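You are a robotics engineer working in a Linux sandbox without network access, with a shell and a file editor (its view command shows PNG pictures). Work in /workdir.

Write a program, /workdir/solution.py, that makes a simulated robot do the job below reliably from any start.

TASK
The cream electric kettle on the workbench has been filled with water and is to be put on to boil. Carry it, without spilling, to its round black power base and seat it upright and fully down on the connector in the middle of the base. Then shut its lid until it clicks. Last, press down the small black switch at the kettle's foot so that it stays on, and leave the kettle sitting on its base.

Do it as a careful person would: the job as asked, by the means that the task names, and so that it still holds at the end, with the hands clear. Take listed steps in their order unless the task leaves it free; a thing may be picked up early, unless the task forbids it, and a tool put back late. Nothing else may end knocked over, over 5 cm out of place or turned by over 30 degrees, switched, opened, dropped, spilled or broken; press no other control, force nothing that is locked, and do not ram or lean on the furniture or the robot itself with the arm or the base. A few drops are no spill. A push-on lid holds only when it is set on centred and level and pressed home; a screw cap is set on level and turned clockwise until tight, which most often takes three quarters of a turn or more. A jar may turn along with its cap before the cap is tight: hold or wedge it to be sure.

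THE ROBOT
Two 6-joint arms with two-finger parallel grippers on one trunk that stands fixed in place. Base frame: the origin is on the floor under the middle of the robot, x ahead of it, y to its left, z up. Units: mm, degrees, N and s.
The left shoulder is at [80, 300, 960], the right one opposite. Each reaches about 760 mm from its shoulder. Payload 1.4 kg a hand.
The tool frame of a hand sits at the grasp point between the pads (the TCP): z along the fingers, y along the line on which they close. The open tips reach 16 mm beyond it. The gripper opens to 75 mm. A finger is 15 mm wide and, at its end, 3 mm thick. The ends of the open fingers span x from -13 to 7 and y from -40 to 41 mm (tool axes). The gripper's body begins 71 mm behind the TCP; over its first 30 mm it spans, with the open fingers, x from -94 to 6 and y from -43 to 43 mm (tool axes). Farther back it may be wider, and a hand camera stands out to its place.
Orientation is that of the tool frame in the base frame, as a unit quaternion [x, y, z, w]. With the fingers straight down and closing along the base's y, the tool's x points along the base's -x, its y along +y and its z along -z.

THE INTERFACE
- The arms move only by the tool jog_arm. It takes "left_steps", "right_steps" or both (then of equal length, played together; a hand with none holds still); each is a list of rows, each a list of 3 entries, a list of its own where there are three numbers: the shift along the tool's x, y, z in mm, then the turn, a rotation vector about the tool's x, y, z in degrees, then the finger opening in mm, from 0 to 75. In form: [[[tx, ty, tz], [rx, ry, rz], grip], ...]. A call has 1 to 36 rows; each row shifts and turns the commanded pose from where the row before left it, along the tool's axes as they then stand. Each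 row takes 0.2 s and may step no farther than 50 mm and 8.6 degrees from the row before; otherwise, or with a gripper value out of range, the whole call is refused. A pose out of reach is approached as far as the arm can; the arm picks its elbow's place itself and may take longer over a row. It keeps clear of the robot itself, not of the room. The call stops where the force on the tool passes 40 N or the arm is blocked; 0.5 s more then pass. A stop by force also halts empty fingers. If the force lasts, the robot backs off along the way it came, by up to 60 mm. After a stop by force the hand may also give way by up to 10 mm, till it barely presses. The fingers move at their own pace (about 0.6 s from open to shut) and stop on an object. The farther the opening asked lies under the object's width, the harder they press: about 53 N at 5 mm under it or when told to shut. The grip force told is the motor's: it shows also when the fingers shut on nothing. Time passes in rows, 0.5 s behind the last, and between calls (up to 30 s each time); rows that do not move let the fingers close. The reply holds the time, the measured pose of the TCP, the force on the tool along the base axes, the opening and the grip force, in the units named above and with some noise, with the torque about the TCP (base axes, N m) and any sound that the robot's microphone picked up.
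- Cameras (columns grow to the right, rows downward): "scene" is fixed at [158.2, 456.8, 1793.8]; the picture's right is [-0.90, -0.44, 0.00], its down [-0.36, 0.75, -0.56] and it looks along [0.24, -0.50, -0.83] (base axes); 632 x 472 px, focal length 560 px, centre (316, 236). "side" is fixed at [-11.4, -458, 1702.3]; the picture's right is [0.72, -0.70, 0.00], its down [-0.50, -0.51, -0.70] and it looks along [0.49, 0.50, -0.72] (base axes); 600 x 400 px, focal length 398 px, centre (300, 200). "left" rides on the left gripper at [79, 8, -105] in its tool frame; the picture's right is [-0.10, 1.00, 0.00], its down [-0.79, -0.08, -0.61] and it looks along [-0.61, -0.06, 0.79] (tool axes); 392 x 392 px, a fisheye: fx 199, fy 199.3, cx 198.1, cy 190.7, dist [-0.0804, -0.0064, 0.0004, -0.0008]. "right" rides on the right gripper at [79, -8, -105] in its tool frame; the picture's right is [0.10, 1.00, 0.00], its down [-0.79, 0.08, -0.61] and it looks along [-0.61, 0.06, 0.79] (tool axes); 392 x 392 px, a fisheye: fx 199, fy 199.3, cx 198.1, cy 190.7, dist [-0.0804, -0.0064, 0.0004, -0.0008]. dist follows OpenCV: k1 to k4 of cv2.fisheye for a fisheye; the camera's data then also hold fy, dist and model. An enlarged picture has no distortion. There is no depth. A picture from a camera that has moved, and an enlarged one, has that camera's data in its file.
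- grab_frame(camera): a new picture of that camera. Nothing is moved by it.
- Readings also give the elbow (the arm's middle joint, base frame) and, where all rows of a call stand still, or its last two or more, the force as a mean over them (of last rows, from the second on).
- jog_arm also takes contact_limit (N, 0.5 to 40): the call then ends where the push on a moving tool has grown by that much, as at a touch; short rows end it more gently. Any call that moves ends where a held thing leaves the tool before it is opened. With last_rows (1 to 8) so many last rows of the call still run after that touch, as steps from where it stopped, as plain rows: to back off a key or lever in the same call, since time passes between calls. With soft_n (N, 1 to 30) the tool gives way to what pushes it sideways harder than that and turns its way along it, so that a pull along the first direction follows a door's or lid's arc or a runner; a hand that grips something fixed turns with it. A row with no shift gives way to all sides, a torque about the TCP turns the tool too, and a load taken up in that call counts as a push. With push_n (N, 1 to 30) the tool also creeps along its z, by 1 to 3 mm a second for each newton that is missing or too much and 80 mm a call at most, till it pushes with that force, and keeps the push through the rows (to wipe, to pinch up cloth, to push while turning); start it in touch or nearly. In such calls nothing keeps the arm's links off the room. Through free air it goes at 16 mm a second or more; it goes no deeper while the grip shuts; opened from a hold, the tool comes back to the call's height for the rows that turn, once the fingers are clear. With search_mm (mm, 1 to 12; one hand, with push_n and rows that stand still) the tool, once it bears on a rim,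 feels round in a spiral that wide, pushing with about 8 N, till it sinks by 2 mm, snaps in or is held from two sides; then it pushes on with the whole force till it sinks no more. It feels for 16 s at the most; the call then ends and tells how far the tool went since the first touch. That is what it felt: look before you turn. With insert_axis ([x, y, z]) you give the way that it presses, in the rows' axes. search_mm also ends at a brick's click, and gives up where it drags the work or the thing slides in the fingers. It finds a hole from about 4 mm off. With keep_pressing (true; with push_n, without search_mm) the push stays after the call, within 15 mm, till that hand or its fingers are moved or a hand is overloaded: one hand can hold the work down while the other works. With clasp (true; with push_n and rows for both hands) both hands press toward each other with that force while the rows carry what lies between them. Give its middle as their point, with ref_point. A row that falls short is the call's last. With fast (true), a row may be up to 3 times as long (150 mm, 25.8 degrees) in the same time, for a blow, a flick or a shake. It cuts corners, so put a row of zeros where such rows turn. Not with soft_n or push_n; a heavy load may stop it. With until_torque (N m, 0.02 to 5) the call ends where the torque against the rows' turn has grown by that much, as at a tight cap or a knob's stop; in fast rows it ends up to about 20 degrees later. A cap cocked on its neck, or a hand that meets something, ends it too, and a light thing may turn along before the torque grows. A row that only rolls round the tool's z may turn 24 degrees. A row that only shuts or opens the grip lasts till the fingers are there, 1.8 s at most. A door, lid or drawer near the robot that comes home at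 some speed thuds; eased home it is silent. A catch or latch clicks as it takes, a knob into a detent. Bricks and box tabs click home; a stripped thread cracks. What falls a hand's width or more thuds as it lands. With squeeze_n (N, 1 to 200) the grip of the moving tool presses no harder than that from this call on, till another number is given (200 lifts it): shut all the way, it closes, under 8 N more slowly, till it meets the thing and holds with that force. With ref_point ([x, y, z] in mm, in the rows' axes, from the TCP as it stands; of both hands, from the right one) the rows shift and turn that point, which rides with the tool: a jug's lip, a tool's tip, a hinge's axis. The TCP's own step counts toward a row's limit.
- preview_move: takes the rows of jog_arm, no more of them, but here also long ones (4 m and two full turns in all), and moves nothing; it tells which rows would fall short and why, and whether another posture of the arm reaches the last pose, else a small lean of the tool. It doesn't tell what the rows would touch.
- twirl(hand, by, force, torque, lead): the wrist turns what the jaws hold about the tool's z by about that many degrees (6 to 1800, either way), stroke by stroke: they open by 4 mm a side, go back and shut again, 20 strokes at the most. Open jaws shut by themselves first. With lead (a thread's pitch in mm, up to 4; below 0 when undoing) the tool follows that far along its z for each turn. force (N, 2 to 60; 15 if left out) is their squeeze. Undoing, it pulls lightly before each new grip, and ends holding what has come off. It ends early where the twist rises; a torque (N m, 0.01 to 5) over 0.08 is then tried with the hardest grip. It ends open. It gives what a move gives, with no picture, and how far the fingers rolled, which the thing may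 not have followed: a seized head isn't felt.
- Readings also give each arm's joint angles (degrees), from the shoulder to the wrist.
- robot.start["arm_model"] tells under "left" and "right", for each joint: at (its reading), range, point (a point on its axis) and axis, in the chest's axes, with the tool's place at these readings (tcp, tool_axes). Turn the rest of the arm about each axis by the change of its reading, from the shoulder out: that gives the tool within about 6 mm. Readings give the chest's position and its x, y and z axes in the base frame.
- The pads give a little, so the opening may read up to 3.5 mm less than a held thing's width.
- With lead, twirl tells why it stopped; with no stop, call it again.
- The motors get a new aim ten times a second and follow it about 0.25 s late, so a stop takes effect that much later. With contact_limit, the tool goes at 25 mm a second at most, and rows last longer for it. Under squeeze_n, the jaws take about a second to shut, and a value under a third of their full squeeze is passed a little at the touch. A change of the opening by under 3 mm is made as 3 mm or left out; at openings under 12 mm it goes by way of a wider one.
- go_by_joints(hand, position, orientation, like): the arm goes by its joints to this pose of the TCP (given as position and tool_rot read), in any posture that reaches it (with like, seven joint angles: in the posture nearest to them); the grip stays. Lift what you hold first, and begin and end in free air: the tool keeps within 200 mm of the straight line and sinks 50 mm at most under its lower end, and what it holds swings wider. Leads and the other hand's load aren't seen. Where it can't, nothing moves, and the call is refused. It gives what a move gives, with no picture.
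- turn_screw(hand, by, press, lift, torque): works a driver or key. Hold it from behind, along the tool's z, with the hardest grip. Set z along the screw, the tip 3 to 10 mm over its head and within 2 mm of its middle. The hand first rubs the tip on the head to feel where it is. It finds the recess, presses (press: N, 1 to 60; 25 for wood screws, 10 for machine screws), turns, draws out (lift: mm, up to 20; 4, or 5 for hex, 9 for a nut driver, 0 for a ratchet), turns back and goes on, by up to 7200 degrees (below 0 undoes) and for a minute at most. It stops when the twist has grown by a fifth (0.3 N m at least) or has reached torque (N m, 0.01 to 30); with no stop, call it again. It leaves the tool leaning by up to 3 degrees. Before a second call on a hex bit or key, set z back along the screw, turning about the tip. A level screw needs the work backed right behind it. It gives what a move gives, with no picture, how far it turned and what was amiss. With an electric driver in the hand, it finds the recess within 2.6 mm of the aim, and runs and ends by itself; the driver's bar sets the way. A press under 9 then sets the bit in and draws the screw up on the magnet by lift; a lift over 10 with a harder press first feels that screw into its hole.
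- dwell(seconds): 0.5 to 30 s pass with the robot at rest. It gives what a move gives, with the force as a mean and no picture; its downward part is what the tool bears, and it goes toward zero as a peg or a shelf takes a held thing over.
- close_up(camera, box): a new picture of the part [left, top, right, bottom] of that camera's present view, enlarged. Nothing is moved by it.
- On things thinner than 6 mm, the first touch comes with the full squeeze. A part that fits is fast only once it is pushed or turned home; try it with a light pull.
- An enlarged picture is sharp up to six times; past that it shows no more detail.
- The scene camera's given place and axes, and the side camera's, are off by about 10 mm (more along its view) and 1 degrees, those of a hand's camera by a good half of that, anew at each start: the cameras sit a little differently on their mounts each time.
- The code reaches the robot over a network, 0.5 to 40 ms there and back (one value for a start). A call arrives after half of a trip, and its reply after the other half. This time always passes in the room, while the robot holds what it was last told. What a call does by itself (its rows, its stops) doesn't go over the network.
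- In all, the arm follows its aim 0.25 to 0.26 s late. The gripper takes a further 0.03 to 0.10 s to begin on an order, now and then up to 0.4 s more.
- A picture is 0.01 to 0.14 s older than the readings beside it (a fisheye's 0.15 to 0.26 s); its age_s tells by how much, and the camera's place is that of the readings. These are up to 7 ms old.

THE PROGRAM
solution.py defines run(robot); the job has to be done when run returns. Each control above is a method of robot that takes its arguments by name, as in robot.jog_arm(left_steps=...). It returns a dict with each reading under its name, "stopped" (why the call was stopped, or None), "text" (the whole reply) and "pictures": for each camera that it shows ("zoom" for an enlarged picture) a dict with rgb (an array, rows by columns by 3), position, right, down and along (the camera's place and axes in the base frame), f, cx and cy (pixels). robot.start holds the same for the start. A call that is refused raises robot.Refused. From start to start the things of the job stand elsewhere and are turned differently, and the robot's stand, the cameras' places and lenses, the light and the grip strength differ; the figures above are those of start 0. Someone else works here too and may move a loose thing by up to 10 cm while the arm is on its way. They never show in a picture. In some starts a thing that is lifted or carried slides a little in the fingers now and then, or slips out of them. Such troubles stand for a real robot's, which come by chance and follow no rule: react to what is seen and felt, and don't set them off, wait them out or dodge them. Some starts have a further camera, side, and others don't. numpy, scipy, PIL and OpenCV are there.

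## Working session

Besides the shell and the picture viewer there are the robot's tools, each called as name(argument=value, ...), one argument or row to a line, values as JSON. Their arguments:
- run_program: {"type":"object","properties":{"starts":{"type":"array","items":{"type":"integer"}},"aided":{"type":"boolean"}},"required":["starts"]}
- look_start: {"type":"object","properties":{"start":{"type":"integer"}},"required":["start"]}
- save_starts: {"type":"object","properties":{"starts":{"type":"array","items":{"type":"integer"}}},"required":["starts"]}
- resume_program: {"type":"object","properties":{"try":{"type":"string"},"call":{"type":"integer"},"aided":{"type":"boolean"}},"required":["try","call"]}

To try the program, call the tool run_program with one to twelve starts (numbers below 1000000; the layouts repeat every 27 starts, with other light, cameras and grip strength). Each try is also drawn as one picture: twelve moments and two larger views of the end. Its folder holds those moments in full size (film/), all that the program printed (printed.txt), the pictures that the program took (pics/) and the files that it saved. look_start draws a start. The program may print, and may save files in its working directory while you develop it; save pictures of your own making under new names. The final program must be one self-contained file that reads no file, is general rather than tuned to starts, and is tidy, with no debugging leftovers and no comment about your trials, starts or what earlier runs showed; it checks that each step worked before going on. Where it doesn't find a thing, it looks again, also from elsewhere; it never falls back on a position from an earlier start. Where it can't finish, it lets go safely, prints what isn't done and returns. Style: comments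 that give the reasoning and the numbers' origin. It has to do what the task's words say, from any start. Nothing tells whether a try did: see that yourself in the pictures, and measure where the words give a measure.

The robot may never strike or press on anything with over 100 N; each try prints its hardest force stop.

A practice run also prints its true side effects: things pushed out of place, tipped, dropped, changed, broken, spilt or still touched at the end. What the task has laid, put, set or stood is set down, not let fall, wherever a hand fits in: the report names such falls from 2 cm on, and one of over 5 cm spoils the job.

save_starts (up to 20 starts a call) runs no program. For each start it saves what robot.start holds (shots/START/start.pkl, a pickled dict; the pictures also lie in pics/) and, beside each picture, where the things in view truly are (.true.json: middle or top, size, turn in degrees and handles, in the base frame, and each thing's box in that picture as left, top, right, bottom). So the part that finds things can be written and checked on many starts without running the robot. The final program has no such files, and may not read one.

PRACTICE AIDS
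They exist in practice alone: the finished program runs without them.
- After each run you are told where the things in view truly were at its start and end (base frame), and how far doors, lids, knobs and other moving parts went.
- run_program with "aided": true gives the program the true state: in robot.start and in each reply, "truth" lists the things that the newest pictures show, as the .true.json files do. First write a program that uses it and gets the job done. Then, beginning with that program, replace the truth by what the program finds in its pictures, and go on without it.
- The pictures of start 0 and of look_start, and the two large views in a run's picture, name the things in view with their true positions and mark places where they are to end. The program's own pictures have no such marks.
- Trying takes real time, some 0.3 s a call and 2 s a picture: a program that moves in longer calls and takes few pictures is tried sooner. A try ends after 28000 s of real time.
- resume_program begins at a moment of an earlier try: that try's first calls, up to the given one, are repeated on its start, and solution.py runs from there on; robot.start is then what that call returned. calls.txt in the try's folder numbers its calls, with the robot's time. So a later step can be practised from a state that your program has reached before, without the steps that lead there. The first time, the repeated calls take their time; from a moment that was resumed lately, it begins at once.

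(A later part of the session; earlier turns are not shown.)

```bash
cd /workdir && cat src/f_job.py
```

```text
# ---------------------------------------------------------------- the job

STEPS = "seating the kettle on its base", "shutting the lid", "switching the kettle on"
ATTEMPTS = 10
LOOSE_SQUEEZE = 10       # N: steadies the handle, yet the kettle's weight turns it between the pads


def stretches(start, end):
    """A carry is cut into short stretches with a look after each, so that a slip is soon seen."""
    mm, degrees = apart(start, end)
    return int(max(mm / 60, degrees / 12)) + 1


class Job:
    def __init__(self, robot):
        self.arms = Arm(robot, "left"), Arm(robot, "right")
        self.watch = Watch(robot, self.arms)
        self.kettle, self.base = self.watch.kettle, self.watch.base
        self.plan = None                         # made once the things have been found
        self.held = None                         # the kettle's pose in the tool frame while it is held
        self.taken_at = None                     # the tool pose at which it was gripped
        self.at_handle = None                    # the arm that has a finger in the handle
        self.latched = self.pressed = False
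        self.steps_done = 0

    def travel(self, arm, goal):
        arm.track(self.plan.route(arm, goal))

    def stand_back(self, place):
        for arm in self.arms:
            if self.plan:
                self.travel(arm, survey_pose(arm, place))
            else:
                if arm.tool[2, 3] < 1000:        # the hands begin just over the bench
                    arm.line(shifted(arm.tool, [-20, 0, 110]))
                arm.line(survey_pose(arm, place))
                self.watch.find_mount(arm)

    def survey(self):
        """Takes the hands clear and sees how things stand, if need be from several places."""
        for place in range(3):
            self.stand_back(place)
            with suppress(Setback):
                if not self.plan:
                    self.watch.survey()
                    self.plan = Planner(self.arms, self.watch)
                else:
                    self.take_stock()
                return
        raise Setback("the kettle and its base cannot be made out")

    def look_at_both(self, arm=None, may_hide=None):
        self.watch.keep_up([self.kettle.doubted(10, 4), self.base.doubted([4, 4, 0.5])], arm, may_hide)

    def seated(self, within=PLAY + 2):
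        """Is it down in the well? There it looks 3 mm lower than it is; on the rim it is higher and leans."""
        x, y, z = self.base.local(self.kettle.frame[:3, 3])
        return np.hypot(x, y) < within and SEAT - 9 < z < SEAT + 1.5 and tilt_of(self.kettle.frame) < 2

    def take_stock(self, arm=None):
        """Looks, and counts the steps that are done."""
        self.steps_done = 0
        self.look_at_both(arm)
        _, lid, switch = self.kettle.measures
        self.steps_done = [self.seated(), self.latched and lid < 15, self.pressed and switch > SWITCH_ON / 2,
                           False].index(False)

    def work(self):
        for _ in range(4):
            if self.steps_done == 0:
                self.move_kettle()
        if self.steps_done == 1:
            self.shut_lid()
        if self.steps_done == 2:
            self.switch_on()

    # ------------------------------------------------------------ onto the base

    def kettle_stayed(self, arm):
        before = self.kettle.world(BAR)
        self.watch.keep_up([self.kettle.doubted([4, 4, 1], [0.3, 0.3, 3])], arm)
        return np.linalg.norm(self.kettle.world(BAR) - before) < 15

    def reach_handle(self, arm, grasp):
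        """Brings the open fingers round the handle in stages; gives False if the kettle was moved."""
        arm.grip = LOOP_GAP
        for back, up, aside in ((150, 70, 30), (CLEAR_OF_BAR + 15, 10, 0), (CLEAR_OF_BAR, 0, 0)):
            goal = shifted(backed(self.kettle.place(shifted(grasp, [aside, 0, 0])), back), up * UP)
            if back == CLEAR_OF_BAR or self.plan.free_at(arm, goal):
                self.travel(arm, goal)
                if not self.kettle_stayed(arm):
                    return False
        arm.settle(backed(self.kettle.place(grasp), CLEAR_OF_BAR - 10), 4, 1.5)
        self.at_handle = arm
        arm.line(backed(self.kettle.place(grasp), 10), mm=10)
        for _ in range(4):
            if not self.kettle_stayed(arm):
                self.let_go()
                return False
            mm, degrees = apart(arm.tool, self.kettle.place(grasp))
            if mm < 5 and degrees < 3 and abs((inverse(arm.tool) @ self.kettle.place(grasp))[2, 3]) < 2:
                return True
            arm.settle(self.kettle.place(grasp), tries=2)
        if mm > 10:
            raise Setback("the fingers did not get round the handle")
        return True

    def gripping(self, arm):
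        return self.held is not None and arm.gap > 1.3 * HANDLE_RADIUS

    def look_in_hand(self, arm, base_needed=False):
        """Finds how the kettle hangs in the fingers now, and the base, unless arm and kettle hide that."""
        if arm.gap > 2.4 * HANDLE_RADIUS:        # the fingers have lost their hold: let them close again
            arm.set_grip(0)
        self.kettle.frame = arm.tool @ self.held
        if not self.gripping(arm):
            raise Setback("the kettle has slipped out of the fingers")
        self.look_at_both(may_hide=None if base_needed else self.base)
        self.held = inverse(arm.tool) @ self.kettle.frame
        arm.force_at = apply(self.held, MIDDLE)

    def over_base(self):
        return np.linalg.norm(self.base.local(self.kettle.frame[:3, 3])[:2]) < DISH[0] + WALL[1].max() + 8

    def level(self, height):
        """The kettle upright over its present place, so high above the bench."""
        return upright([*self.kettle.frame[:2, 3], self.base.frame[2, 3] + height], yaw_of(self.kettle.frame))

    def bring(self, arm, frame, mm):
        """Moves the held kettle to a pose, gently: a jolt would slop water and throw the lid shut."""
        arm.line(frame @ inverse(self.held), mm=mm, degrees=2, rows=2)

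    def take_weight(self, arm):
        if not arm.force.any():
            arm.unload()
            arm.force_at = apply(self.held, MIDDLE)
            arm.breakaway = arm.breakaway * [1, 1.5, 1.4, 1.5, 1.5, 1]       # friction grows with the load
            arm.follow([arm.tool] * 10, force=WEIGHT, free=False)

    def lowest(self):
        """The height of the kettle's lowest point above the bench."""
        return self.base.local(self.kettle.world(on_wall(np.arange(0, 360, 30), 0)))[:, 2].min()

    def carry_toward(self, arm, end):
        """One stretch of the way. Gives whether it was the last."""
        start = self.level(CARRY_HEIGHT)
        if self.lowest() < DISH[1] or tilt_of(self.kettle.frame) > 5:
            self.bring(arm, start, mm=6)
            return False
        end = upright([*end[:2, 3], start[2, 3]], yaw_of(end))
        (mm, degrees), left = apart(start, end), stretches(start, end)
        rows = int(max(mm / 12, degrees / 1.8) / left) + 3
        arm.follow([carried(start, end, share / left) @ inverse(self.held) for share in eased(rows)])
        return left == 1

    def put_down(self, arm, frame):
        for _ in range(2):                       # friction may hold the arm up the first time
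            if (arm.tool @ self.held)[2, 3] > frame[2, 3] - 1:
                self.bring(arm, shifted(frame, -5 * UP), mm=4)
        arm.relax()
        self.kettle.frame = frame

    def let_go(self):
        arm = self.at_handle
        arm.set_grip(LOOP_GAP)
        self.held = None
        arm.line(backed(arm.tool, CLEAR_OF_BAR), mm=10)
        self.at_handle = None

    def hover(self, arm, aim, yaw):
        """Brings the held kettle over a point of the base, just above the rim. Gives False if it slips."""
        for step in range(6):
            self.look_in_hand(arm, base_needed=True)
            x, y, z = self.base.local(self.kettle.frame[:3, 3]) - aim
            if np.hypot(x, y) > 15 or tilt_of(self.kettle.frame) > 5:
                return False
            if np.hypot(x, y) < 1.8 + 0.4 * step and z < 16 and tilt_of(self.kettle.frame) < 1.5:
                break
            arm.settle(upright(self.base.world(aim + 11 * UP), yaw) @ inverse(self.held), 1.5, 0.6, tries=2)
        return True

    def seat(self, arm, yaw):
        """Lowers the kettle into the base, anew if it lands off centre. Gives whether it is seen to be down."""
        aim = SEAT * UP
        for within in (3.0, 4.0, PLAY):
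            if not arm.force.any():
                aim = aim - 0.7 * self.base.local(self.kettle.frame[:3, 3]) * [1, 1, 0]
                self.take_weight(arm)
                self.bring(arm, self.level(SEAT + 11), mm=4)
            if not self.hover(arm, aim, yaw):
                return False
            self.put_down(arm, upright(self.base.world(aim), yaw))
            self.look_in_hand(arm, base_needed=True)
            if self.seated(within):
                return True
        return False

    def carry(self, arm, grasp, end, to_base):
        """Carries the gripped kettle to the base, or else round on the spot, and sets it down."""
        for _ in range(25):
            self.look_in_hand(arm)
            slid = inverse(self.held @ grasp)
            mm, degrees = apart(slid, np.eye(4))
            if (slid[2, 3] < -9 or mm > 25 or degrees > 12) and not self.over_base():
                raise Setback("the kettle has slid in the fingers")
            if to_base:
                ease, end = self.plan.best_seat(arm, inverse(self.held) if degrees > 12 else grasp)
                if ease <= 0:
                    raise Setback("the base is no longer in this hand's reach")
            self.take_weight(arm)
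            if self.carry_toward(arm, end):
                if not to_base:
                    self.look_in_hand(arm)
                    return self.put_down(arm, self.level(0))
                if self.seat(arm, yaw_of(end)):
                    return
        raise Setback("the kettle does not come down on its base")

    def move_kettle(self):
        leg = self.plan.first_leg()
        arm = leg.arm
        self.travel(self.plan.other(arm), self.plan.lookout(self.plan.other(arm), leg))
        if self.reach_handle(arm, self.plan.levelled(leg.grasp)):
            arm.lead = np.zeros(6)
            arm.follow([arm.tool], free=False)
            self.held, self.taken_at = inverse(arm.tool) @ self.kettle.frame, arm.tool
            arm.set_grip(0)
            self.carry(*leg)
            self.let_go()
            self.take_stock()

    def take_off_base(self, arm):
        """Carries the kettle clear of the base just as it hangs, back the way it came."""
        for _ in range(10):
            self.look_in_hand(arm)
            if not self.over_base() or self.seated():
                return
            self.take_weight(arm)
            goal = arm.tool
            if self.lowest() > DISH[1]:
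                there = (self.taken_at @ self.held)[:3, 3]
                back = shifted(self.taken_at, self.plan.beside_base(there) - there)
                goal = blend(goal, back, 1 / stretches(goal, back))
            goal[2, 3] = arm.tool[2, 3] + DISH[1] + 7 - self.lowest()
            arm.line(goal, mm=8, degrees=2, rows=3)

    def stand_down(self, arm):
        """Lowers the kettle and leads it upright: let go on its edge, it would roll off like a coin."""
        if arm.force.any():
            arm.line(shifted(arm.tool, (SEAT * self.seated() - self.lowest() - 3) * UP), mm=4, rows=2)
            arm.relax()
        for _ in range(3):
            self.look_in_hand(arm)
            if tilt_of(self.kettle.frame) < 2:
                return
            arm.set_grip(0, LOOSE_SQUEEZE)
            arm.line(pose((self.level(0) @ inverse(self.held))[:3, 3], arm.tool[:3, :3]), mm=3, free=False)
            self.held = inverse(arm.tool) @ self.level(0)

    def free_hands(self):
        """After a setback: sets down what is held, eases off any push and draws out of the handle."""
        arm = self.at_handle
        for step in self.take_off_base, self.stand_down:
            with suppress(Setback):
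                if self.gripping(arm):
                    step(arm)
        for each in self.arms:
            if each.force.any():
                each.relax()
        if arm:
            self.let_go()

    # ------------------------------------------------------------ lid and switch

    def check_kettle(self, arm):
        before = self.kettle.frame
        self.look_at_both(arm)
        if apart(before, self.kettle.frame)[0] > 15:
            raise Setback("the kettle is no longer where it was put")

    def press(self, arm, goal, most):
        """Bears down at a pose ever harder. Gives whether it clicked, or was home already and bore the most."""
        arm.lead, arm.force_at = np.zeros(6), FINGERTIP
        for newtons in range(most % 2 + 2, most + 1, 2):
            if "click" in arm.heard:
                break
            arm.follow([goal] * 3, force=-newtons * UP, free=False)
            x, y, z = apply(arm.tool, FINGERTIP) - apply(goal, FINGERTIP)
            if np.hypot(x, y) > 14 or z < -14:   # it slides off, or nothing bears it
                break
        arm.relax()
        return "click" in arm.heard or newtons == most

    def clear_for(self, arm):
        other = self.plan.other(arm)
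        if gap_between(other.balls(), self.kettle.balls()) < 200:
            self.travel(other, survey_pose(other))
        arm.grip, arm.heard = 0.0, ""

    def shut_lid(self):
        """Leads the lid down by its top, then presses near its front edge till the catch takes."""
        arm, press = self.plan.presser(*ON_LID)
        spot, angle = apply(press, FINGERTIP), self.kettle.measures[OF_LID]

        def on_lid(angle):
            return self.kettle.place(shifted(press, apply(hinged(HINGE, angle), spot) - spot))

        self.clear_for(arm)
        outward = self.kettle.frame[:3, :3] @ hinged(HINGE, angle)[:3, 2]
        self.travel(arm, shifted(on_lid(angle), 50 * outward))
        self.check_kettle(arm)
        if angle > 16:
            arm.line(shifted(on_lid(angle), 12 * outward), mm=10)
            arm.follow([on_lid(each) for each in np.linspace(angle + 8, 16, 3 + int(angle / 4))])
            self.kettle.measures[OF_LID] = LID_AJAR
            self.check_kettle(arm)
        arm.settle(on_lid(12), 4, 2, tries=2)
        self.latched = self.press(arm, on_lid(2), 35)
        arm.line(shifted(backed(on_lid(0), 40), 45 * UP), mm=12)
        self.take_stock()

    def switch_on(self):
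        arm, press = self.plan.presser(*ON_SWITCH)
        self.clear_for(arm)
        self.travel(arm, shifted(backed(self.kettle.place(press), 50), 25 * UP))
        for over in (18, 8):
            self.check_kettle(arm)
            arm.settle(shifted(self.kettle.place(press), over * UP), 2, 2)
        if self.press(arm, self.kettle.place(press), 31):        # more would tip the kettle
            self.kettle.measures[OF_SWITCH] = SWITCH_ON
        self.pressed = True
        arm.line(shifted(backed(arm.tool, 30), 25 * UP), mm=12)


def run(robot):
    DEBUG_START(robot)
    job = Job(robot)
    DEBUG_FAULT(job)
    for attempt in range(ATTEMPTS + 1):
        try:
            job.free_hands()
            job.survey()
            if job.steps_done == len(STEPS):
                print("The kettle sits on its base, shut and switched on.")
                return
            if attempt < ATTEMPTS:
                job.work()
        except (Setback, robot.Refused) as trouble:
            print(f"Setback: {trouble}")
    print("Not done:", ", ".join(STEPS[job.steps_done:]))
```

```bash
cd /workdir && cat src/d_eyes.py src/e_plan.py aid.py
```

```text
# ---------------------------------------------------------------- keeping track of the things

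KNOWN_DOUBT = (2.5, 0.2)                     # of a camera that hasn't moved since it was fitted
BENCH_GUESS = 860.0                          # the robot's stand varies by 1 cm; the fit finds the rest


class Watch:
    """Takes pictures and keeps the places of the kettle, its base and the hands up to date."""

    def __init__(self, robot, arms):
        self.robot, self.arms = robot, arms
        self.fixed = {name: View(picture, FIXED_DOUBT)
                      for name, picture in robot.start["pictures"].items() if name in ("scene", "side")}
        self.kettle, self.base = Kettle(pose(BENCH_GUESS * UP)), Base(pose(BENCH_GUESS * UP))
        self.surveyed = False

    def screened(self, view, own=None):
        """Tells a view what the arms hide from it."""
        balls = np.concatenate([arm.balls() + [0, 0, 0, 3 if arm is own else 12] for arm in self.arms])
        view.screens = apply(inverse(view.frame), balls[:, :3]), balls[:, 3]
        return view

    def hand_view(self, arm):
        picture = self.robot.grab_frame(camera=arm.side)["pictures"][arm.side]
        doubt = np.add(KNOWN_DOUBT, arm.unseen * np.subtract(HAND_DOUBT, KNOWN_DOUBT))
        return self.screened(View(picture, doubt, frame=arm.tool @ arm.mount), arm)

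    def fixed_views(self, things=()):
        """Whole pictures of the fixed cameras or, of those that see them, enlarged ones of things."""
        views = {}
        for name, whole in self.fixed.items():
            if things:
                points = np.concatenate([whole.outline(thing).points for thing in things])
                if len(points) < 20:
                    continue
                at = whole.pixels(points)[0]
                margin = 45 * whole.picture["f"] / np.linalg.norm(points[0] - whole.frame[:3, 3])
                box = np.clip([at.min(0) - margin, at.max(0) + margin], 0, whole.tones.shape[1::-1])
                picture = self.robot.close_up(camera=name, box=box.astype(int).ravel().tolist())["pictures"]["zoom"]
            else:
                picture = self.robot.grab_frame(camera=name)["pictures"][name]
            doubt = KNOWN_DOUBT if self.surveyed else FIXED_DOUBT
            views[name] = self.screened(View(picture, doubt, frame=whole.frame))
        return views

    def find_mount(self, arm):
        """How a hand's camera sits on its mount shows in where it sees the open fingers."""
        view = self.hand_view(arm).doubted(5.0, 0.6)
        view.screens = NO_SCREENS
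        fingers, support = lock(view, Fingers(arm.tool))
        DEBUG_MOUNT(arm, view, fingers, support)
        if support > SURE:
            arm.mount = inverse(fingers.frame) @ view.frame

    def whole_views(self):
        return [*map(self.hand_view, self.arms), *self.fixed_views().values()]

    def look(self, things):
        """Fits things near where they are expected, and the hands by them. Gives those not seen."""
        views = {arm: self.hand_view(arm) for arm in self.arms} | self.fixed_views(things)
        DEBUG_BEFORE(self, views, things)
        pairs = fit(list(views.values()), things, [self.kettle, self.base])
        for camera, view in views.items():
            used = any((view, thing) in pairs for thing in things)
            if camera in self.arms and used:
                camera.seen_at(view.frame @ inverse(camera.mount))
            elif camera in self.arms and pairs:  # others see what this one should: seek wider next time
                camera.unseen = min(2.0, camera.unseen + 0.5)
            elif used and not self.surveyed:
                self.fixed[camera].frame = view.frame
        showing = [view for view, thing in pairs if thing is self.kettle]
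        if self.support(showing, OF_HANDLE) > SURE - 0.04:
            self.find_angle(showing, OF_LID, [0, LID_AJAR, *np.arange(LID_OPEN, 5, -12)])
            self.find_angle(showing, OF_SWITCH, np.add.outer([0, SWITCH_ON], [-2, 0, 2]).ravel())
        else:                                    # the round body fits however wrongly it is turned
            pairs = [(view, thing) for view, thing in pairs if thing is not self.kettle]
        DEBUG_LOOK(self, views, things, pairs)
        return [thing for thing in things if not any(thing is seen for _, seen in pairs)]

    def support(self, views, part):
        """How well the pictures bear out a part of the kettle; a few points alone count for little."""
        found, points = np.transpose([view.support(self.kettle, [self.base], part) for view in views] + [(0, 5)])
        return np.average(found, weights=points)

    def find_angle(self, views, part, angles):
        """Sets the kettle's lid or switch to the angle that suits the pictures best, if any does."""
        def support(angle):
            self.kettle.measures[part] = angle
            return self.support(views, part)
        before = self.kettle.measures[part]
        DEBUG_ANGLE(part, [(angle, round(float(support(angle)), 2)) for angle in angles])
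        self.kettle.measures[part] = max((0.2, before), *((support(angle), angle) for angle in angles))[1]

    def find_again(self, thing):
        """Seeks a thing that isn't where it was expected. Gives whether it was found."""
        before, views = (thing.frame, thing.measures.copy()), self.whole_views()
        if thing is self.kettle:
            thing.measures[OF_LID] = LID_AJAR    # a jolt throws it shut, and this outline suits either way
            guesses, doubt = self.on_bench(views, thing) + leanings(views, thing), (15, 6)
        else:
            guesses, doubt = self.on_bench(views, thing), ([25, 25, 0.5],)
            if abs(thing.local(self.kettle.frame[:3, 3])[2] - SEAT) < 7:         # the kettle may sit on it
                guesses.append(pose([*self.kettle.frame[:2, 3], thing.frame[2, 3]]))
        for thing.frame in guesses:
            if not self.look([thing.doubted(*doubt)]):
                return True
        thing.frame, thing.measures = before
        return False

    def keep_up(self, things, arm=None, may_hide=None):
        """Finds things where they are expected, else wherever they have got to.

        With an arm given, it takes pains that this hand's camera sees them too.
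        """
        for thing in self.look(things):
            if not self.find_again(thing) and thing is not may_hide:
                raise Setback(f"the {type(thing).__name__.lower()} was lost from view")
        for _ in range(2):
            if arm and arm.unseen:
                self.look(things)

    def on_bench(self, views, thing):
        return search(views, thing.at(pose(self.base.frame[2, 3] * UP)), [self.kettle] * (thing is self.base))

    def survey(self):
        """Finds both things, their size, the bench's height and where the cameras really are."""
        views = self.whole_views()
        for thing in self.kettle, self.base:
            found = self.on_bench(views, thing)
            if not found:
                raise Setback(f"the {type(thing).__name__.lower()} is nowhere to be seen")
            thing.frame = found[0]
        if self.look([self.kettle.doubted([20, 20, 8], [0, 0, 8], [1.5, 3, 0]), self.base.doubted([20, 20, 8])]):
            raise Setback("the kettle or its base was not seen again")
        self.base.measures[OF_BODY] = self.kettle.measures[OF_BODY]      # they are made for each other
        self.surveyed = True


# ---------------------------------------------------------------- choosing hands, grips and ways

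WEIGHT, MIDDLE = 14.0 * UP, np.array([6, 0, 75.0])       # of the full kettle, from the read forces
BAR = np.array([124.4, 0, 112])          # the middle of the handle's upright bar
LOOP_GAP = 52.0          # leaves a finger 15 mm to the handle, and its back as much to the wall
BITE = 15.0              # the bar this far behind the TCP: the pads are broad there; at 20 it jams
CLEAR_OF_BAR = 62.0      # the hand drawn back this far has its tips 20 mm from the bar
CARRY_HEIGHT = 33.0      # 10 mm over the base's rim, and no harmful fall should the kettle slip
FINGERTIP = np.array([6, 0, 16.0])       # the lower corner of the shut tips
Leg = namedtuple("Leg", "arm grasp end to_base")
# Where to press, in the kettle's frame, and from which headings and pitches the fingers may come.
ON_LID = np.array([[-22, 28, 204.0], [-22, -28, 204.0]]), range(135, 226, 15), (15, 25, 35, 45)     # beside the knob
ON_SWITCH = [around(SWITCH_BEARING, 108, 25.5)], range(45, 196, 15), (30, 40, 50)       # a tip creeps outward


def handle_grasp(way):
    """From one side, a finger through the loop, so that the pads' faces bear the kettle's leverage.

    Taken from behind, the kettle would swing between the pads. The bar leans by 3 degrees.
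    """
    return backed(tool_pose(BAR, 90 * way, 4) @ upright([0, 0, 0], -3 * way), -BITE)


def carried(start, end, share):
    """The kettle on its way: it turns early, which swings the wrist to where the arm reaches farther."""
    yaw = yaw_of(start) + wrapped(yaw_of(end) - yaw_of(start)) * (1 - (1 - share) ** 2)
    return upright(start[:3, 3] + share * (end[:3, 3] - start[:3, 3]), yaw)


def gap_between(balls, others):
    return (np.linalg.norm(balls[:, None, :3] - others[:, :3], axis=2) - balls[:, 3:] - others[:, 3]).min()


class Planner:
    def __init__(self, arms, watch):
        self.arms, self.kettle, self.base = arms, watch.kettle, watch.base
        # The bench is free between the two things and in front of them. Outside, a radio stands next
        # to the base and a vacuum former behind the kettle: these are the corners of their room.
        self.corners = np.array([self.base.frame[:3, 3] + [-115, -108, 200],
                                 self.kettle.frame[:3, 3] + [25, 55, 140]])

    def gap_to_neighbours(self, balls):
        outside = np.maximum(0, (balls[:, None, :3] - self.corners) * [[-1, 1, 1], [-1, -1, 1]])
        return (np.linalg.norm(outside, axis=2) - balls[:, 3:]).min()

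    def other(self, arm):
        return self.arms[arm is self.arms[0]]

    def clearance(self, balls, obstacles):
        """The least gap to anything; that to the bench counts double, as its height is well known."""
        return min(gap_between(balls, obstacles), self.gap_to_neighbours(balls),
                   2 * ((balls[:, 2] - balls[:, 3]).min() - self.base.frame[2, 3]))

    def free_at(self, arm, goal):
        return arm.room(goal) > 3 and self.gap_to_neighbours(arm.balls(arm.solve(goal, ELBOW_UP)[0])) > 10

    def ease(self, arm, goal, force=NO_LOAD, at=FINGERTIP):
        """Room to the joint limits, also if the goal turns out to lie 15 mm farther off."""
        farther = shifted(goal, 15 * unit(goal[:3, 3] - arm.points[1]))
        room = arm.room(farther, force, at)
        return min(room, arm.room(goal, force, at)) if room > 0 else room

    def stand_ease(self, arm, grasp, frame):
        """How easily a hand takes or leaves the kettle that stands so."""
        tool, at = self.kettle.at(frame).place(grasp), apply(inverse(grasp), MIDDLE)
        room = self.ease(arm, shifted(tool, 25 * UP), WEIGHT, at)
        if room > 0:
            room = min(room, 3 + arm.room(backed(tool, CLEAR_OF_BAR)))
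            hand = np.concatenate([arm.balls(arm.solve(backed(tool, back), ELBOW_UP)[0], LOOP_GAP)
                                   for back in (0, CLEAR_OF_BAR)])
            room = min(room, self.clearance(hand, self.base.balls()))
        return room

    def levelled(self, grasp):
        """A grasp with the hand as level and as high as ever, even if the kettle leans on the base's rim."""
        tool = self.kettle.place(grasp)
        low = BAR[2] - self.base.local(tool[:3, 3])[2]
        pitch = np.degrees(np.arcsin(tool[2, 2]) - np.arcsin(grasp[2, 2]))
        return shifted(grasp @ hinged(-BITE * UP, pitch), np.clip(low, 0, 20) * UP)

    def beside_base(self, position):
        """The place on the bench under a position, moved off the base if it overlaps that."""
        away = (position - self.base.frame[:3, 3]) * [1, 1, 0]
        return self.base.frame[:3, 3] + unit(away) * max(np.linalg.norm(away), DISH[0] + WALL[1].max() + 20)

    def best_seat(self, arm, grasp):
        """How easily a hand can put the kettle on the base, and turned how.

        The handle ends toward the robot: the bench is free there, and lid and switch are in reach.
        """
        seats = [upright(self.base.world(SEAT * UP), yaw) for yaw in (185, 195, 175, 205, 165, 155, 150, 140)]
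        return max(((self.stand_ease(arm, grasp, seat), seat) for seat in seats), key=lambda put: min(put[0], 15))

    def first_leg(self):
        """The carry to make next: to the base, or else a turn on the spot to suit another grip."""
        grips = [(arm, handle_grasp(way)) for arm in self.arms for way in (1, -1)]
        here = upright(self.kettle.frame[:3, 3], yaw_of(self.kettle.frame))
        takes = [self.stand_ease(*grip, here) for grip in grips]
        puts = [self.best_seat(*grip) for grip in grips]
        options = [(min(take, put), Leg(*grip, seat, True)) for grip, take, (put, seat) in zip(grips, takes, puts)]
        if max(ease for ease, _ in options) < 4:
            for yaw in range(0, 360, 15):
                turned = upright(self.beside_base(here[:3, 3]), yaw)
                eases = [self.stand_ease(*grip, turned) if max(take, put) > 0 else -1
                         for grip, take, (put, _) in zip(grips, takes, puts)]
                onward = max(min(ease, put) for ease, (put, _) in zip(eases, puts))
                cost = abs(wrapped(yaw - yaw_of(here))) / 100
                options += [(min(take, ease, onward, 15) - cost, Leg(*grip, turned, False))
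                            for grip, take, ease in zip(grips, takes, eases)]
        ease, leg = max(options, key=lambda option: option[0])
        DEBUG_PLAN(takes, [(put, yaw_of(seat)) for put, seat in puts], ease, leg)
        if ease <= 0:
            raise Setback("neither arm can carry the kettle from where it stands to its base")
        return leg

    def lookout(self, arm, leg):
        """A pose from which the free hand watches a carry, as near as keeps it out of the way."""
        swept = []
        for share in np.linspace(0, 1, 5):
            kettle = self.kettle.at(shifted(carried(self.kettle.frame, leg.end, share), 30 * UP))
            q = leg.arm.solve(kettle.place(leg.grasp), ELBOW_UP)[0]
            # The robot keeps the arms apart by their aims, and the loaded arm aims far above itself.
            aim = q + leg.arm.yielding(q, WEIGHT, apply(inverse(leg.grasp), MIDDLE))
            swept += [kettle.balls(), leg.arm.balls(q), leg.arm.balls(aim),
                      leg.arm.balls(leg.arm.solve(backed(kettle.place(leg.grasp), 150), q)[0])]
        target, options = leg.end[:3, 3], []
        away = unit(np.array([80, arm.sign * 420, target[2]]) - target)
        for far in range(300, 601, 50):
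            goal = tool_pose(target + far * away + 235 * UP, np.degrees(np.arctan2(-away[1], -away[0])), 32)
            if arm.room(goal) > 5:
                gap = self.clearance(arm.balls(arm.solve(goal, ELBOW_UP)[0]), np.concatenate(swept))
                options.append((min(gap, 70) - far / 100, goal))
        return max(options, key=lambda option: option[0], default=(0, survey_pose(arm)))[1]

    def presser(self, spots, headings, pitches):
        """The arm, and its pose in the kettle's frame, that best puts shut fingertips on a spot."""
        shut, options = self.kettle.at(self.kettle.frame), []
        shut.measures[OF_LID] = 0
        obstacles = np.r_[shut.balls(), self.base.balls()]
        # A rolled hand has its camera out of the way, but presses less with the fingers' stiff edge.
        for arm, heading, pitch, roll in product(self.arms, headings, pitches, (0, -45, 45)):
            # Of two spots take that on the hand's own side, so that the knob isn't under the fingers.
            spot = min(spots, key=lambda spot: spot @ around(heading, 1, 0))
            local = tool_pose(spot, heading, pitch) @ upright([0, 0, 0], roll) @ pose(-FINGERTIP)
            goal = self.kettle.place(local)
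            room = self.ease(arm, goal, -25 * UP)
            if room > 0:
                room = min(room, 4 + arm.room(shifted(backed(goal, 70), 35 * UP)))
                balls = arm.balls(arm.solve(goal, ELBOW_UP)[0], 0)
                gap = self.clearance(balls[np.linalg.norm(balls[:, :3] - goal[:3, 3], axis=1) > 40], obstacles)
                options.append((min(room, gap, 22) + (room + gap) / 50 - abs(roll) / 15, arm, local, room, gap, heading, pitch, roll))
        ease, arm, local, *rest = max(options, key=lambda option: option[0], default=(0, None, None))
        DEBUG_PRESSER(arm, rest)
        if ease <= 0:
            raise Setback("neither arm can reach the place to press")
        return arm, local

    def route(self, arm, goal):
        """Joint angles, a row each, on a way to a pose that keeps clear of all that is known."""
        obstacles = np.r_[self.kettle.balls(), self.base.balls(), self.other(arm).balls()]
        end, reached = arm.solve(goal, ELBOW_UP)
        if not reached:
            raise Setback(f"the {arm.side} arm cannot reach {goal[:3, 3].round()}")

        def detours(frame, q):
            return [[]] + [[arm.solve(shifted(backed(frame, back), [-near, 0, up]), q)[0]] for back, near, up in
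                           ((50, 0, 60), (0, 0, 140), (0, 100, 60), (60, 120, 160))]

        def tightness(corners):
            """The worst want of clearance; near its ends a way may be as tight as they are."""
            path = through(corners, 3.0)
            gaps = np.array([self.clearance(arm.balls(q), obstacles) for q in path])
            rows = np.arange(len(path))
            return (np.minimum(45, np.minimum(gaps[0] + 2 * rows, gaps[-1] + 2 * rows[::-1])) - gaps).max()

        ways = sorted(([arm.q, *out, *back, end] for out in detours(arm.tool, arm.q) for back in detours(goal, end)),
                      key=lambda corners: np.abs(np.diff(corners, axis=0)).sum() + len(corners))
        best = next((corners for corners in ways if tightness(corners) < 6), None) or min(ways, key=tightness)
        DEBUG_ROUTE(arm, len(best), tightness(best))
        return through(best, 4.0)


def through(corners, step):
    """Joint angles along a line of corners, eased, the shoulder and elbow by a step a row on average."""
    run = np.r_[0, np.cumsum((np.abs(np.diff(corners, axis=0)) * [1, 1, 1, 0.6, 0.6, 0.6]).max(1) + 1e-6)]
    at = run[-1] * eased(int(run[-1] / step) + 3)
    return list(np.stack([np.interp(at, run, joint) for joint in np.transpose(corners)], 1))


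def survey_pose(arm, place=0):
    """High in front of the bench, the camera looking across it; there are three such places."""
    x, y, z, heading = [(330, 280, 1180, -30), (290, 200, 1160, -5), (340, 380, 1180, -20)][place]
    return tool_pose([x, arm.sign * y, z], arm.sign * heading, 38)
NOSIDE=True
np.set_printoptions(precision=1,suppress=True,linewidth=200)
import pickle,time
LOG=[];TRUTH={};VERB=[1];NLOOK=[0];NOW=[0]
def upd(r):
    for t in r.get('truth') or []:
        if 'centre' in t: TRUTH[t['name']]=t
def true_kettle(T=None):
    T=T or TRUTH
    k=T['kettle'];M=[[31,0,98],[124.5,0,113]];P=[k['centre'],k['handles'][0]]
    if 'kettle lid' in T: M.append([61,0,198.5]);P.append(T['kettle lid']['pivot'])
    if 'kettle switch' in T: M.append([36.3,-62.9,22]);P.append(T['kettle switch']['pivot'])
    M=np.array(M,float);P=np.array(P,float)
    R=Rotation.align_vectors(P-P.mean(0),M-M.mean(0))[0].as_matrix()
    return pose(P.mean(0)-R@M.mean(0),R)
def true_base(T=None):
    b=(T or TRUTH)['kettle base'];return pose([*b['centre'][:2],b['foot_top_z'][0]])
def kstr(K,B): return f"{(K[:3,3]-B[:3,3]).round(1)} yaw {yaw_of(K):.0f} ax {np.degrees(K[:2,2])}"
def tstr():
    if 'kettle' not in TRUTH or 'kettle base' not in TRUTH: return ''
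    return f"| TRUE K-B {kstr(true_kettle(),true_base())} B {true_base()[:3,3]} lid {TRUTH.get('kettle lid',{}).get('now')} sw {TRUTH.get('kettle switch',{}).get('now')}"
def DEBUG_TRACK(a,way,aim,want): a.dbg=dict(way=way,aim=aim,want=want,before=a.q)
def DEBUG(a,r):
    upd(r);NOW[0]=r['t']
    extra=[l for l in r['text'].splitlines() if not l.startswith(('t:','left_','right_','chest','right joints','left joints'))]
    if hasattr(a,'dbg'):
        trail=a.dbg['aim']-a.q-a.yielding(a.q,a.force,a.force_at)
        w=a.chain(a.dbg['want'])[0]
        print(f"  . {r['t']} {a.side[0]} p {a.tool[:3,3].round()} e {a.reading[:3,3]-w[:3,3]} {turn_of(a.reading[:3,:3]@w[:3,:3].T)} W {a.force[2]:.0f} F {r[a.side+'_contact_force'][2]} tr {trail} gap {a.gap}/{r[a.side+'_finger_force']:.0f}",tstr(),*extra)
def DEBUG_SEARCH(w): print('  search',[(round(float(e),1),f.frame[:2,3].round().tolist()) for e,f in w])
def DEBUG_MOUNT(arm,view,f,s): print('  mount',arm.side,round(s,2),(inverse(f.frame)@view.frame)[:3,3])
def pack(b): return (type(b).__name__,b.frame.copy(),b.measures.copy(),b.doubt.copy())
def DEBUG_BEFORE(w,views,things):
    w.dbg=dict(views={getattr(c,'side',c):dict(picture=v.picture,frame=v.frame,doubt=v.doubt,screens=v.screens) for c,v in views.items()},kettle=pack(w.kettle),base=pack(w.base),things=[type(t).__name__ for t in things],truth=dict(TRUTH));w.t0=time.process_time()
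def DEBUG_LOOK(w,views,things,pairs):
    NLOOK[0]+=1;w.dbg.update(after=dict(kettle=pack(w.kettle),base=pack(w.base),views={getattr(c,'side',c):v.frame for c,v in views.items()}))
    pickle.dump(w.dbg,open(f'look{NLOOK[0]:02d}.pkl','wb'))
    o=[w.kettle,w.base]
    s=' '.join(getattr(c,'side',c)[:2]+':'+'/'.join((f'{v.support(t,o)[0]:.2f}'[1:] if (v,t) in pairs else '-') for t in things) for c,v in views.items())
    print(f"  L{NLOOK[0]} {time.process_time()-w.t0:.1f}s {s} K-B {kstr(w.kettle.frame,w.base.frame)} B {w.base.frame[:3,3].round()} m {w.kettle.measures}",*[f'{c.side[0]} {c.shift.round()} {turn_of(c.twist)}' for c in sorted(w.arms,key=lambda c:np.linalg.norm(c.tool[:3,3]-w.kettle.frame[:3,3]))][:1],tstr())
def DEBUG_ANGLE(part,l): print('  angle',part,[(int(a),b) for a,b in sorted(l,key=lambda e:-e[1])[:4]])
def DEBUG_PLAN(takes,puts,ease,leg): print('PLAN takes',np.array(takes),'puts',np.array(puts).round().tolist(),'->',round(ease,1),leg.arm.side,'A' if leg.grasp[1,2]>0 else 'B',leg.end[:3,3].round(),round(yaw_of(leg.end)))
def DEBUG_PRESSER(arm,rest): print('PRESSER',arm and arm.side,'room gap heading pitch',np.array(rest))
def DEBUG_ROUTE(arm,n,t): print('  route',arm.side,n,round(t,1))
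def DEBUG_START(robot):
    global print
    if NOSIDE: robot.start['pictures'].pop('side',None)
    upd(robot.start);f=open('debug.txt','w');say=print
    def print(*a):
        say(*a,file=f,flush=True)
        if str(a[0]).startswith(('Setback','Not done','The kettle')): say(*a)
FAULTS={(546,32):('drop',125),(501,41):('drop',125),(557,29):('slip',70),(597,53):('slip',70),(574,98):('slip',12),(590,24):('base',[60,-70]),(572,81):('base',[-30,25]),(584,60):('kettle',[-70,60]),(504,143):('kettle',[25,25])}
def DEBUG_FAULT(job):
    if 'kettle' not in TRUTH: return
    c=TRUTH['kettle']['centre'];kind,arg=FAULTS.get((round(c[0]),round(c[1])),(None,None));done=[]
    print('FAULT',kind,arg)
    for arm in job.arms:
        def wrap(arm=arm,send=arm.send):
            def new(commands,still=1,**o):
                near=job.held is not None and arm.force.any() and kind in('drop','slip') and np.linalg.norm((job.kettle.frame-job.base.frame)[:2,3])<arg
                if near and not done and len(commands)>1:
                    done.append(1);print('FAULT NOW');arm.grip=42.0
                    if kind=='drop':
                        send([],3);send([backed(arm.command,b) for b in (15,30,45)]);arm.grip=0.0;return send([],3)
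                    send(commands[:1],0);arm.grip=0.0
                send(commands,still,**o)
                if kind=='base' and not done and job.held is not None and arm.force.any() and job.lowest()>20:
                    done.append(1);print('FAULT NOW');job.base.frame=shifted(job.base.frame,[*arg,0])
                if kind=='kettle' and not done and arm.grip==LOOP_GAP and arm.tool[2,3]<1010:
                    done.append(1);print('FAULT NOW');job.kettle.frame=shifted(job.kettle.frame,[*arg,0])@upright([0,0,0],20)
            return new
        arm.send=wrap()
```

```bash
cd /workdir && cat src/b_shapes.py
```

```text
# ---------------------------------------------------------------- shapes
# Measured on enlarged pictures. The kettle's frame lies under its axis, x toward the handle.

WALL = np.array([[0, 12, 35, 100, 160, 195], [76.8, 78.5, 78, 70.6, 63.8, 59.5]])     # height, radius
BAND = 17.2                                      # top of the black band round the foot
RIM = np.array([59.5, 195.6])
HANDLE = np.array([[66, 179.5], [99.5, 181], [116, 173], [121.5, 159], [124.3, 114.5], [126.3, 70.3],
                   [119, 53], [100.3, 44], [80, 40]])        # centre line: x, z
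HANDLE_RADIUS = 11.0
GAUGE = np.array([-112, -92, 44, 145.5])         # water gauge: bearings, then heights
HINGE, LID_OPEN, LID_AJAR = np.array([61, 0, 198.5]), 82.0, 3.0     # ajar: resting on its catch
LID = np.array([-2, 54.4, -42.5, 198, 3.9])            # centre x, radius, straight front x, height, edge
KNOB = np.array([-15, 0, 217.0])
SWITCH_BEARING, SWITCH_PIVOT, SWITCH_ON = -60.0, np.array([72.6, 0, 22]), 14.0
PADDLE = np.array([102, 124, 10.6, 23, 2.4])       # from, to, half width, height, edge
DISH = np.array([89.5, 22.4])                     # the base's radius and height
SEAT, PLAY = 16.5, 5.0                            # its well: the floor's height, the room round the kettle
FINGER = np.array([[17, 5, -10, -25, -40], [1.7, 4.5, 7, 13, 19], [-2, -14, -24, -33.3, -44]])  # z, thickness, far x
DARK, PLAIN = True, False                         # is the inner side of an edge surely the darker?
OF_BODY, OF_LID, OF_SWITCH, OF_HANDLE = range(4)  # the parts of an outline; the gauge counts as handle


def spaced(corners, step):
    """Evenly spaced points along a smooth-enough line of corners, with the line's direction."""
    corners = np.asarray(corners, float)
    run = np.r_[0, np.cumsum(np.linalg.norm(np.diff(corners, axis=0), axis=1))]
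    count = max(1, round(run[-1] / step))
    at = (np.arange(count) + 0.5) * run[-1] / count
    ahead, behind = (np.stack([np.interp(at + d, run, c) for c in corners.T], 1) for d in (1, -1))
    return (ahead + behind) / 2, unit(ahead - behind)


def around(bearings, radius, z):
    bearings, radius, z = np.broadcast_arrays(np.radians(bearings), radius, z)
    return np.stack([radius * np.cos(bearings), radius * np.sin(bearings), z], -1)


def on_wall(bearings, z):
    return around(bearings, np.interp(z, *WALL), z)


def hinged(pivot, angle):
    return pose(pivot) @ pose([0, 0, 0], turn([0, angle, 0])) @ pose(-pivot)


def edge(line, eye, outward, dark, radius=0.0):
    """The outline that a line or tube shows to an eye: points, normals across the view, kind."""
    points, along = line
    across = np.cross(along, points - eye)
    far = np.linalg.norm(across, axis=1, keepdims=True)
    toward = np.cross(along, across / far)
    if outward is not None:
        across = across * np.sign(np.sum(across * outward, 1, keepdims=True) + 1e-9)
    lean = np.minimum(radius / far, 0.9)
    normals = across / far * np.sqrt(1 - lean ** 2) + toward * lean
    return points + radius * normals, normals, np.full(len(points), dark)


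def plate(corners, eye, radius, step):
    line = spaced(corners, step)
    return edge(line, eye, line[0] - line[0].mean(0), DARK, radius)


def flanks(profile, heights, eye, dark):
    """Left and right outline of a turned body."""
    radius = np.interp(heights, *profile)
    slope = (np.interp(heights + 2, *profile) - np.interp(heights - 2, *profile)) / 4
    spread = np.arccos(np.clip((radius + slope * (eye[2] - heights)) / np.hypot(*eye[:2]), -1, 1))
    bearings = np.degrees(np.arctan2(eye[1], eye[0]) + np.array([spread, -spread]))
    return (around(bearings, radius, heights).reshape(-1, 3),
            unit(around(bearings, 1, -slope).reshape(-1, 3)), np.full(2 * len(heights), dark))


def behind_body(profile, points, eye, margin):
    steps = np.geomspace(4, 400, 30)[:, None, None]
    ray = points + steps * unit(eye - points)
    z = ray[..., 2]
    return ((z > -margin) & (z < profile[0][-1] + margin) & (steps[..., 0] < np.linalg.norm(eye - points, axis=1))
            & (np.hypot(ray[..., 0], ray[..., 1]) < np.interp(z, *profile) + margin)).any(0)


def behind_balls(centres, radii, points, eye):
    depth = unit(points - eye) @ (centres - eye).T
    miss = np.sum((centres - eye) ** 2, 1) - depth ** 2
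    return ((miss < radii ** 2) & (depth > radii)
            & (depth < np.linalg.norm(points - eye, axis=1)[:, None])).any(1)


class Thing:
    """Something of known shape. Its measures are its size (%) and the angles of moving parts."""

    twists = (0,)

    def __init__(self, frame, measures=(100.0, LID_OPEN, 0.0)):
        self.frame, self.measures = frame, np.array(measures, float)
        self.doubt = np.zeros(9)

    def at(self, frame):
        return type(self)(frame, self.measures)

    def doubted(self, mm=0.0, degrees=0.0, measures=0.0):
        """Sets how far place, turn (base axes) and measures may be off, for the next fit."""
        self.doubt = np.concatenate([np.broadcast_to(part, 3) for part in (mm, degrees, measures)])
        return self

    def local(self, points):
        return apply(inverse(self.frame), points) * 100 / self.measures[0]

    def world(self, points):
        return apply(self.frame, np.asarray(points) * self.measures[0] / 100)

    def place(self, local_pose):
        return pose(self.world(local_pose[:3, 3]), self.frame[:3, :3] @ local_pose[:3, :3])

    def hides(self, points, eye, margin):
        return np.zeros(len(points), bool)


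class Pot(Thing):
    """What the kettle shows alike from every side."""

    def parts(self, eye):
        facing = np.degrees(np.arctan2(eye[1], eye[0])) + np.linspace(-1, 1, 61) * np.degrees(
            np.arccos(min(0.9, WALL[1, 0] / np.hypot(*eye[:2]))))
        band, foot = spaced(on_wall(facing, BAND), 7), spaced(on_wall(facing, 0), 14)
        rim = spaced(around(np.linspace(-135, 135, 55), *RIM), 12)
        return [(outline, OF_BODY, None) for outline in (
            flanks(WALL, np.linspace(22, 180, 17), eye, PLAIN), edge(band, eye, UP, DARK),
            edge(foot, eye, -UP, DARK), edge(rim, eye, rim[0] * [1, 1, 0], eye[2] > RIM[1]))]

    def hides(self, points, eye, margin):
        return behind_body(WALL, points, eye, margin)


class Kettle(Pot):
    twists = (0, -7, 7)                           # fits begin at several yaws: the gauge's stripes mislead

    def lid(self):
        return hinged(HINGE, self.measures[1])

    def switch(self):
        return upright([0, 0, 0], SWITCH_BEARING) @ hinged(SWITCH_PIVOT, self.measures[2])

    def handle(self):
        knots = np.r_[0, np.cumsum(np.linalg.norm(np.diff(HANDLE, axis=0), axis=1))]
        x, z = CubicSpline(knots, HANDLE, bc_type="natural")(np.linspace(0, knots[-1], 60)).T
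        return spaced(np.c_[x, 0 * x, z], 8)

    def parts(self, eye):
        """Outlines, each with the part it belongs to and that part's hinge, if it has one."""
        tube, along = self.handle()
        gauge = spaced(on_wall(GAUGE[[0, 0, 0, 1, 1, 1, 0]], np.interp([0, 1, 2, 2, 1, 0, 0], [0, 2], GAUGE[2:])), 12)
        fixed = [edge((tube, way * along), eye, None, DARK, HANDLE_RADIUS) for way in (1, -1)]
        if unit(eye - gauge[0].mean(0)) @ around(GAUGE[:2].mean(), 1, 0) > 0.3:
            fixed.append(edge(gauge, eye, gauge[0] - gauge[0].mean(0), DARK))
        lid = around(np.linspace(15, 345, 67), LID[1], LID[3]) + [LID[0], 0, 0]
        lid[:, 0] = np.maximum(lid[:, 0], LID[2])
        near, far, half, z, _ = PADDLE
        paddle = np.array([[near, half, z], [far, half, z], [far, -half, z], [near, -half, z]])
        return super().parts(eye) + [(outline, OF_HANDLE, None) for outline in fixed] + [
            (plate(apply(self.lid(), lid), eye, LID[4], 10), OF_LID, pose(HINGE)),
            (plate(apply(self.switch(), paddle), eye, PADDLE[4], 5), OF_SWITCH, self.switch() @ pose(SWITCH_PIVOT))]

    def balls(self):
        """Balls (x, y, z, radius) that roughly fill it."""
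        heights = np.linspace(20, 150, 5)
        slim = np.r_[self.handle()[0][::2], around(np.arange(0, 360, 30), RIM[0] - 8, RIM[1] - 8),
                     apply(self.lid(), np.r_[around(np.arange(0, 360, 30), 46, LID[3]), [KNOB]]),
                     apply(self.switch(), [[90, 0, 20], [115, 0, 20]]), [[-68, 0, 188]]]
        return np.r_[np.c_[self.world(np.outer(heights, UP)), np.interp(heights, *WALL)],
                     np.c_[self.world(slim), np.full(len(slim), 12)]]

    def hides(self, points, eye, margin):
        start, end = apply(inverse(self.lid()), points), apply(inverse(self.lid()), eye)
        way = unit(end - start)
        run = (LID[3] - start[:, 2]) / (way[:, 2] + 1e-9)
        x, y, _ = (start + run[:, None] * way).T
        by_lid = (run > 0) & (np.abs(start[:, 2] - LID[3]) > LID[4] + 0.1) & (np.hypot(x, y) < LID[1] + 6)
        return (by_lid | super().hides(points, eye, margin)
                | behind_balls(self.handle()[0], HANDLE_RADIUS + margin, points, eye))


class Base(Thing):
    def profile(self):
        return np.array([[0, DISH[1]], [DISH[0], DISH[0]]])

    def parts(self, eye):
        toward = np.degrees(np.arctan2(eye[1], eye[0]))
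        spread = np.degrees(np.arccos(min(0.9, DISH[0] / np.hypot(*eye[:2]))))
        near = toward + np.linspace(-spread, spread, 61)
        back = spaced(around(toward + np.linspace(spread, 360 - spread, 61), *DISH), 7)
        return [(outline, OF_BODY, None) for outline in (
            edge(back, eye, back[0] * [1, 1, 0], DARK), flanks(self.profile(), np.linspace(4, 19, 4), eye, DARK),
            edge(spaced(around(near, *DISH), 12), eye, UP, PLAIN),
            edge(spaced(around(near, DISH[0], 0), 10), eye, -UP, DARK))]

    def balls(self):
        return np.c_[self.world(around(np.arange(0, 360, 20), DISH[0] - 10, 11)), np.full(18, 12)]

    def hides(self, points, eye, margin):
        return behind_body(self.profile(), points, eye, margin)


class Fingers(Thing):
    """The wide open fingers in the tool frame, as their own camera sees them."""

    def parts(self, eye):
        z, thickness, far = FINGER
        outlines = []
        for side in (-1, 1):
            outer, inner = np.c_[7 + 0 * z, side * (37.5 + thickness), z], np.c_[far, side * 37.5 + 0 * z, z]
            line = spaced(np.r_[outer[::-1], inner], 3)
            outlines.append((edge(line, eye, line[0] - [0, side * 40, -30], DARK), OF_BODY, None))
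        return outlines


def hand_balls(gap):
    """Balls (x, y, z, radius) that roughly fill a gripper, in its tool frame."""
    balls = np.array([[1, 2, 8, 9], [-3, 3, -8, 12], [-8, 6, -27, 17], [-15, 10, -50, 25], [-35, 0, -80, 40.0]])
    balls[:, 1] += gap / 2
    return np.r_[balls, balls * [1, -1, 1, 1], [[-35, 0, -85, 45], [-44, 0, -130, 38], [80, 0, -110, 22]]]
```

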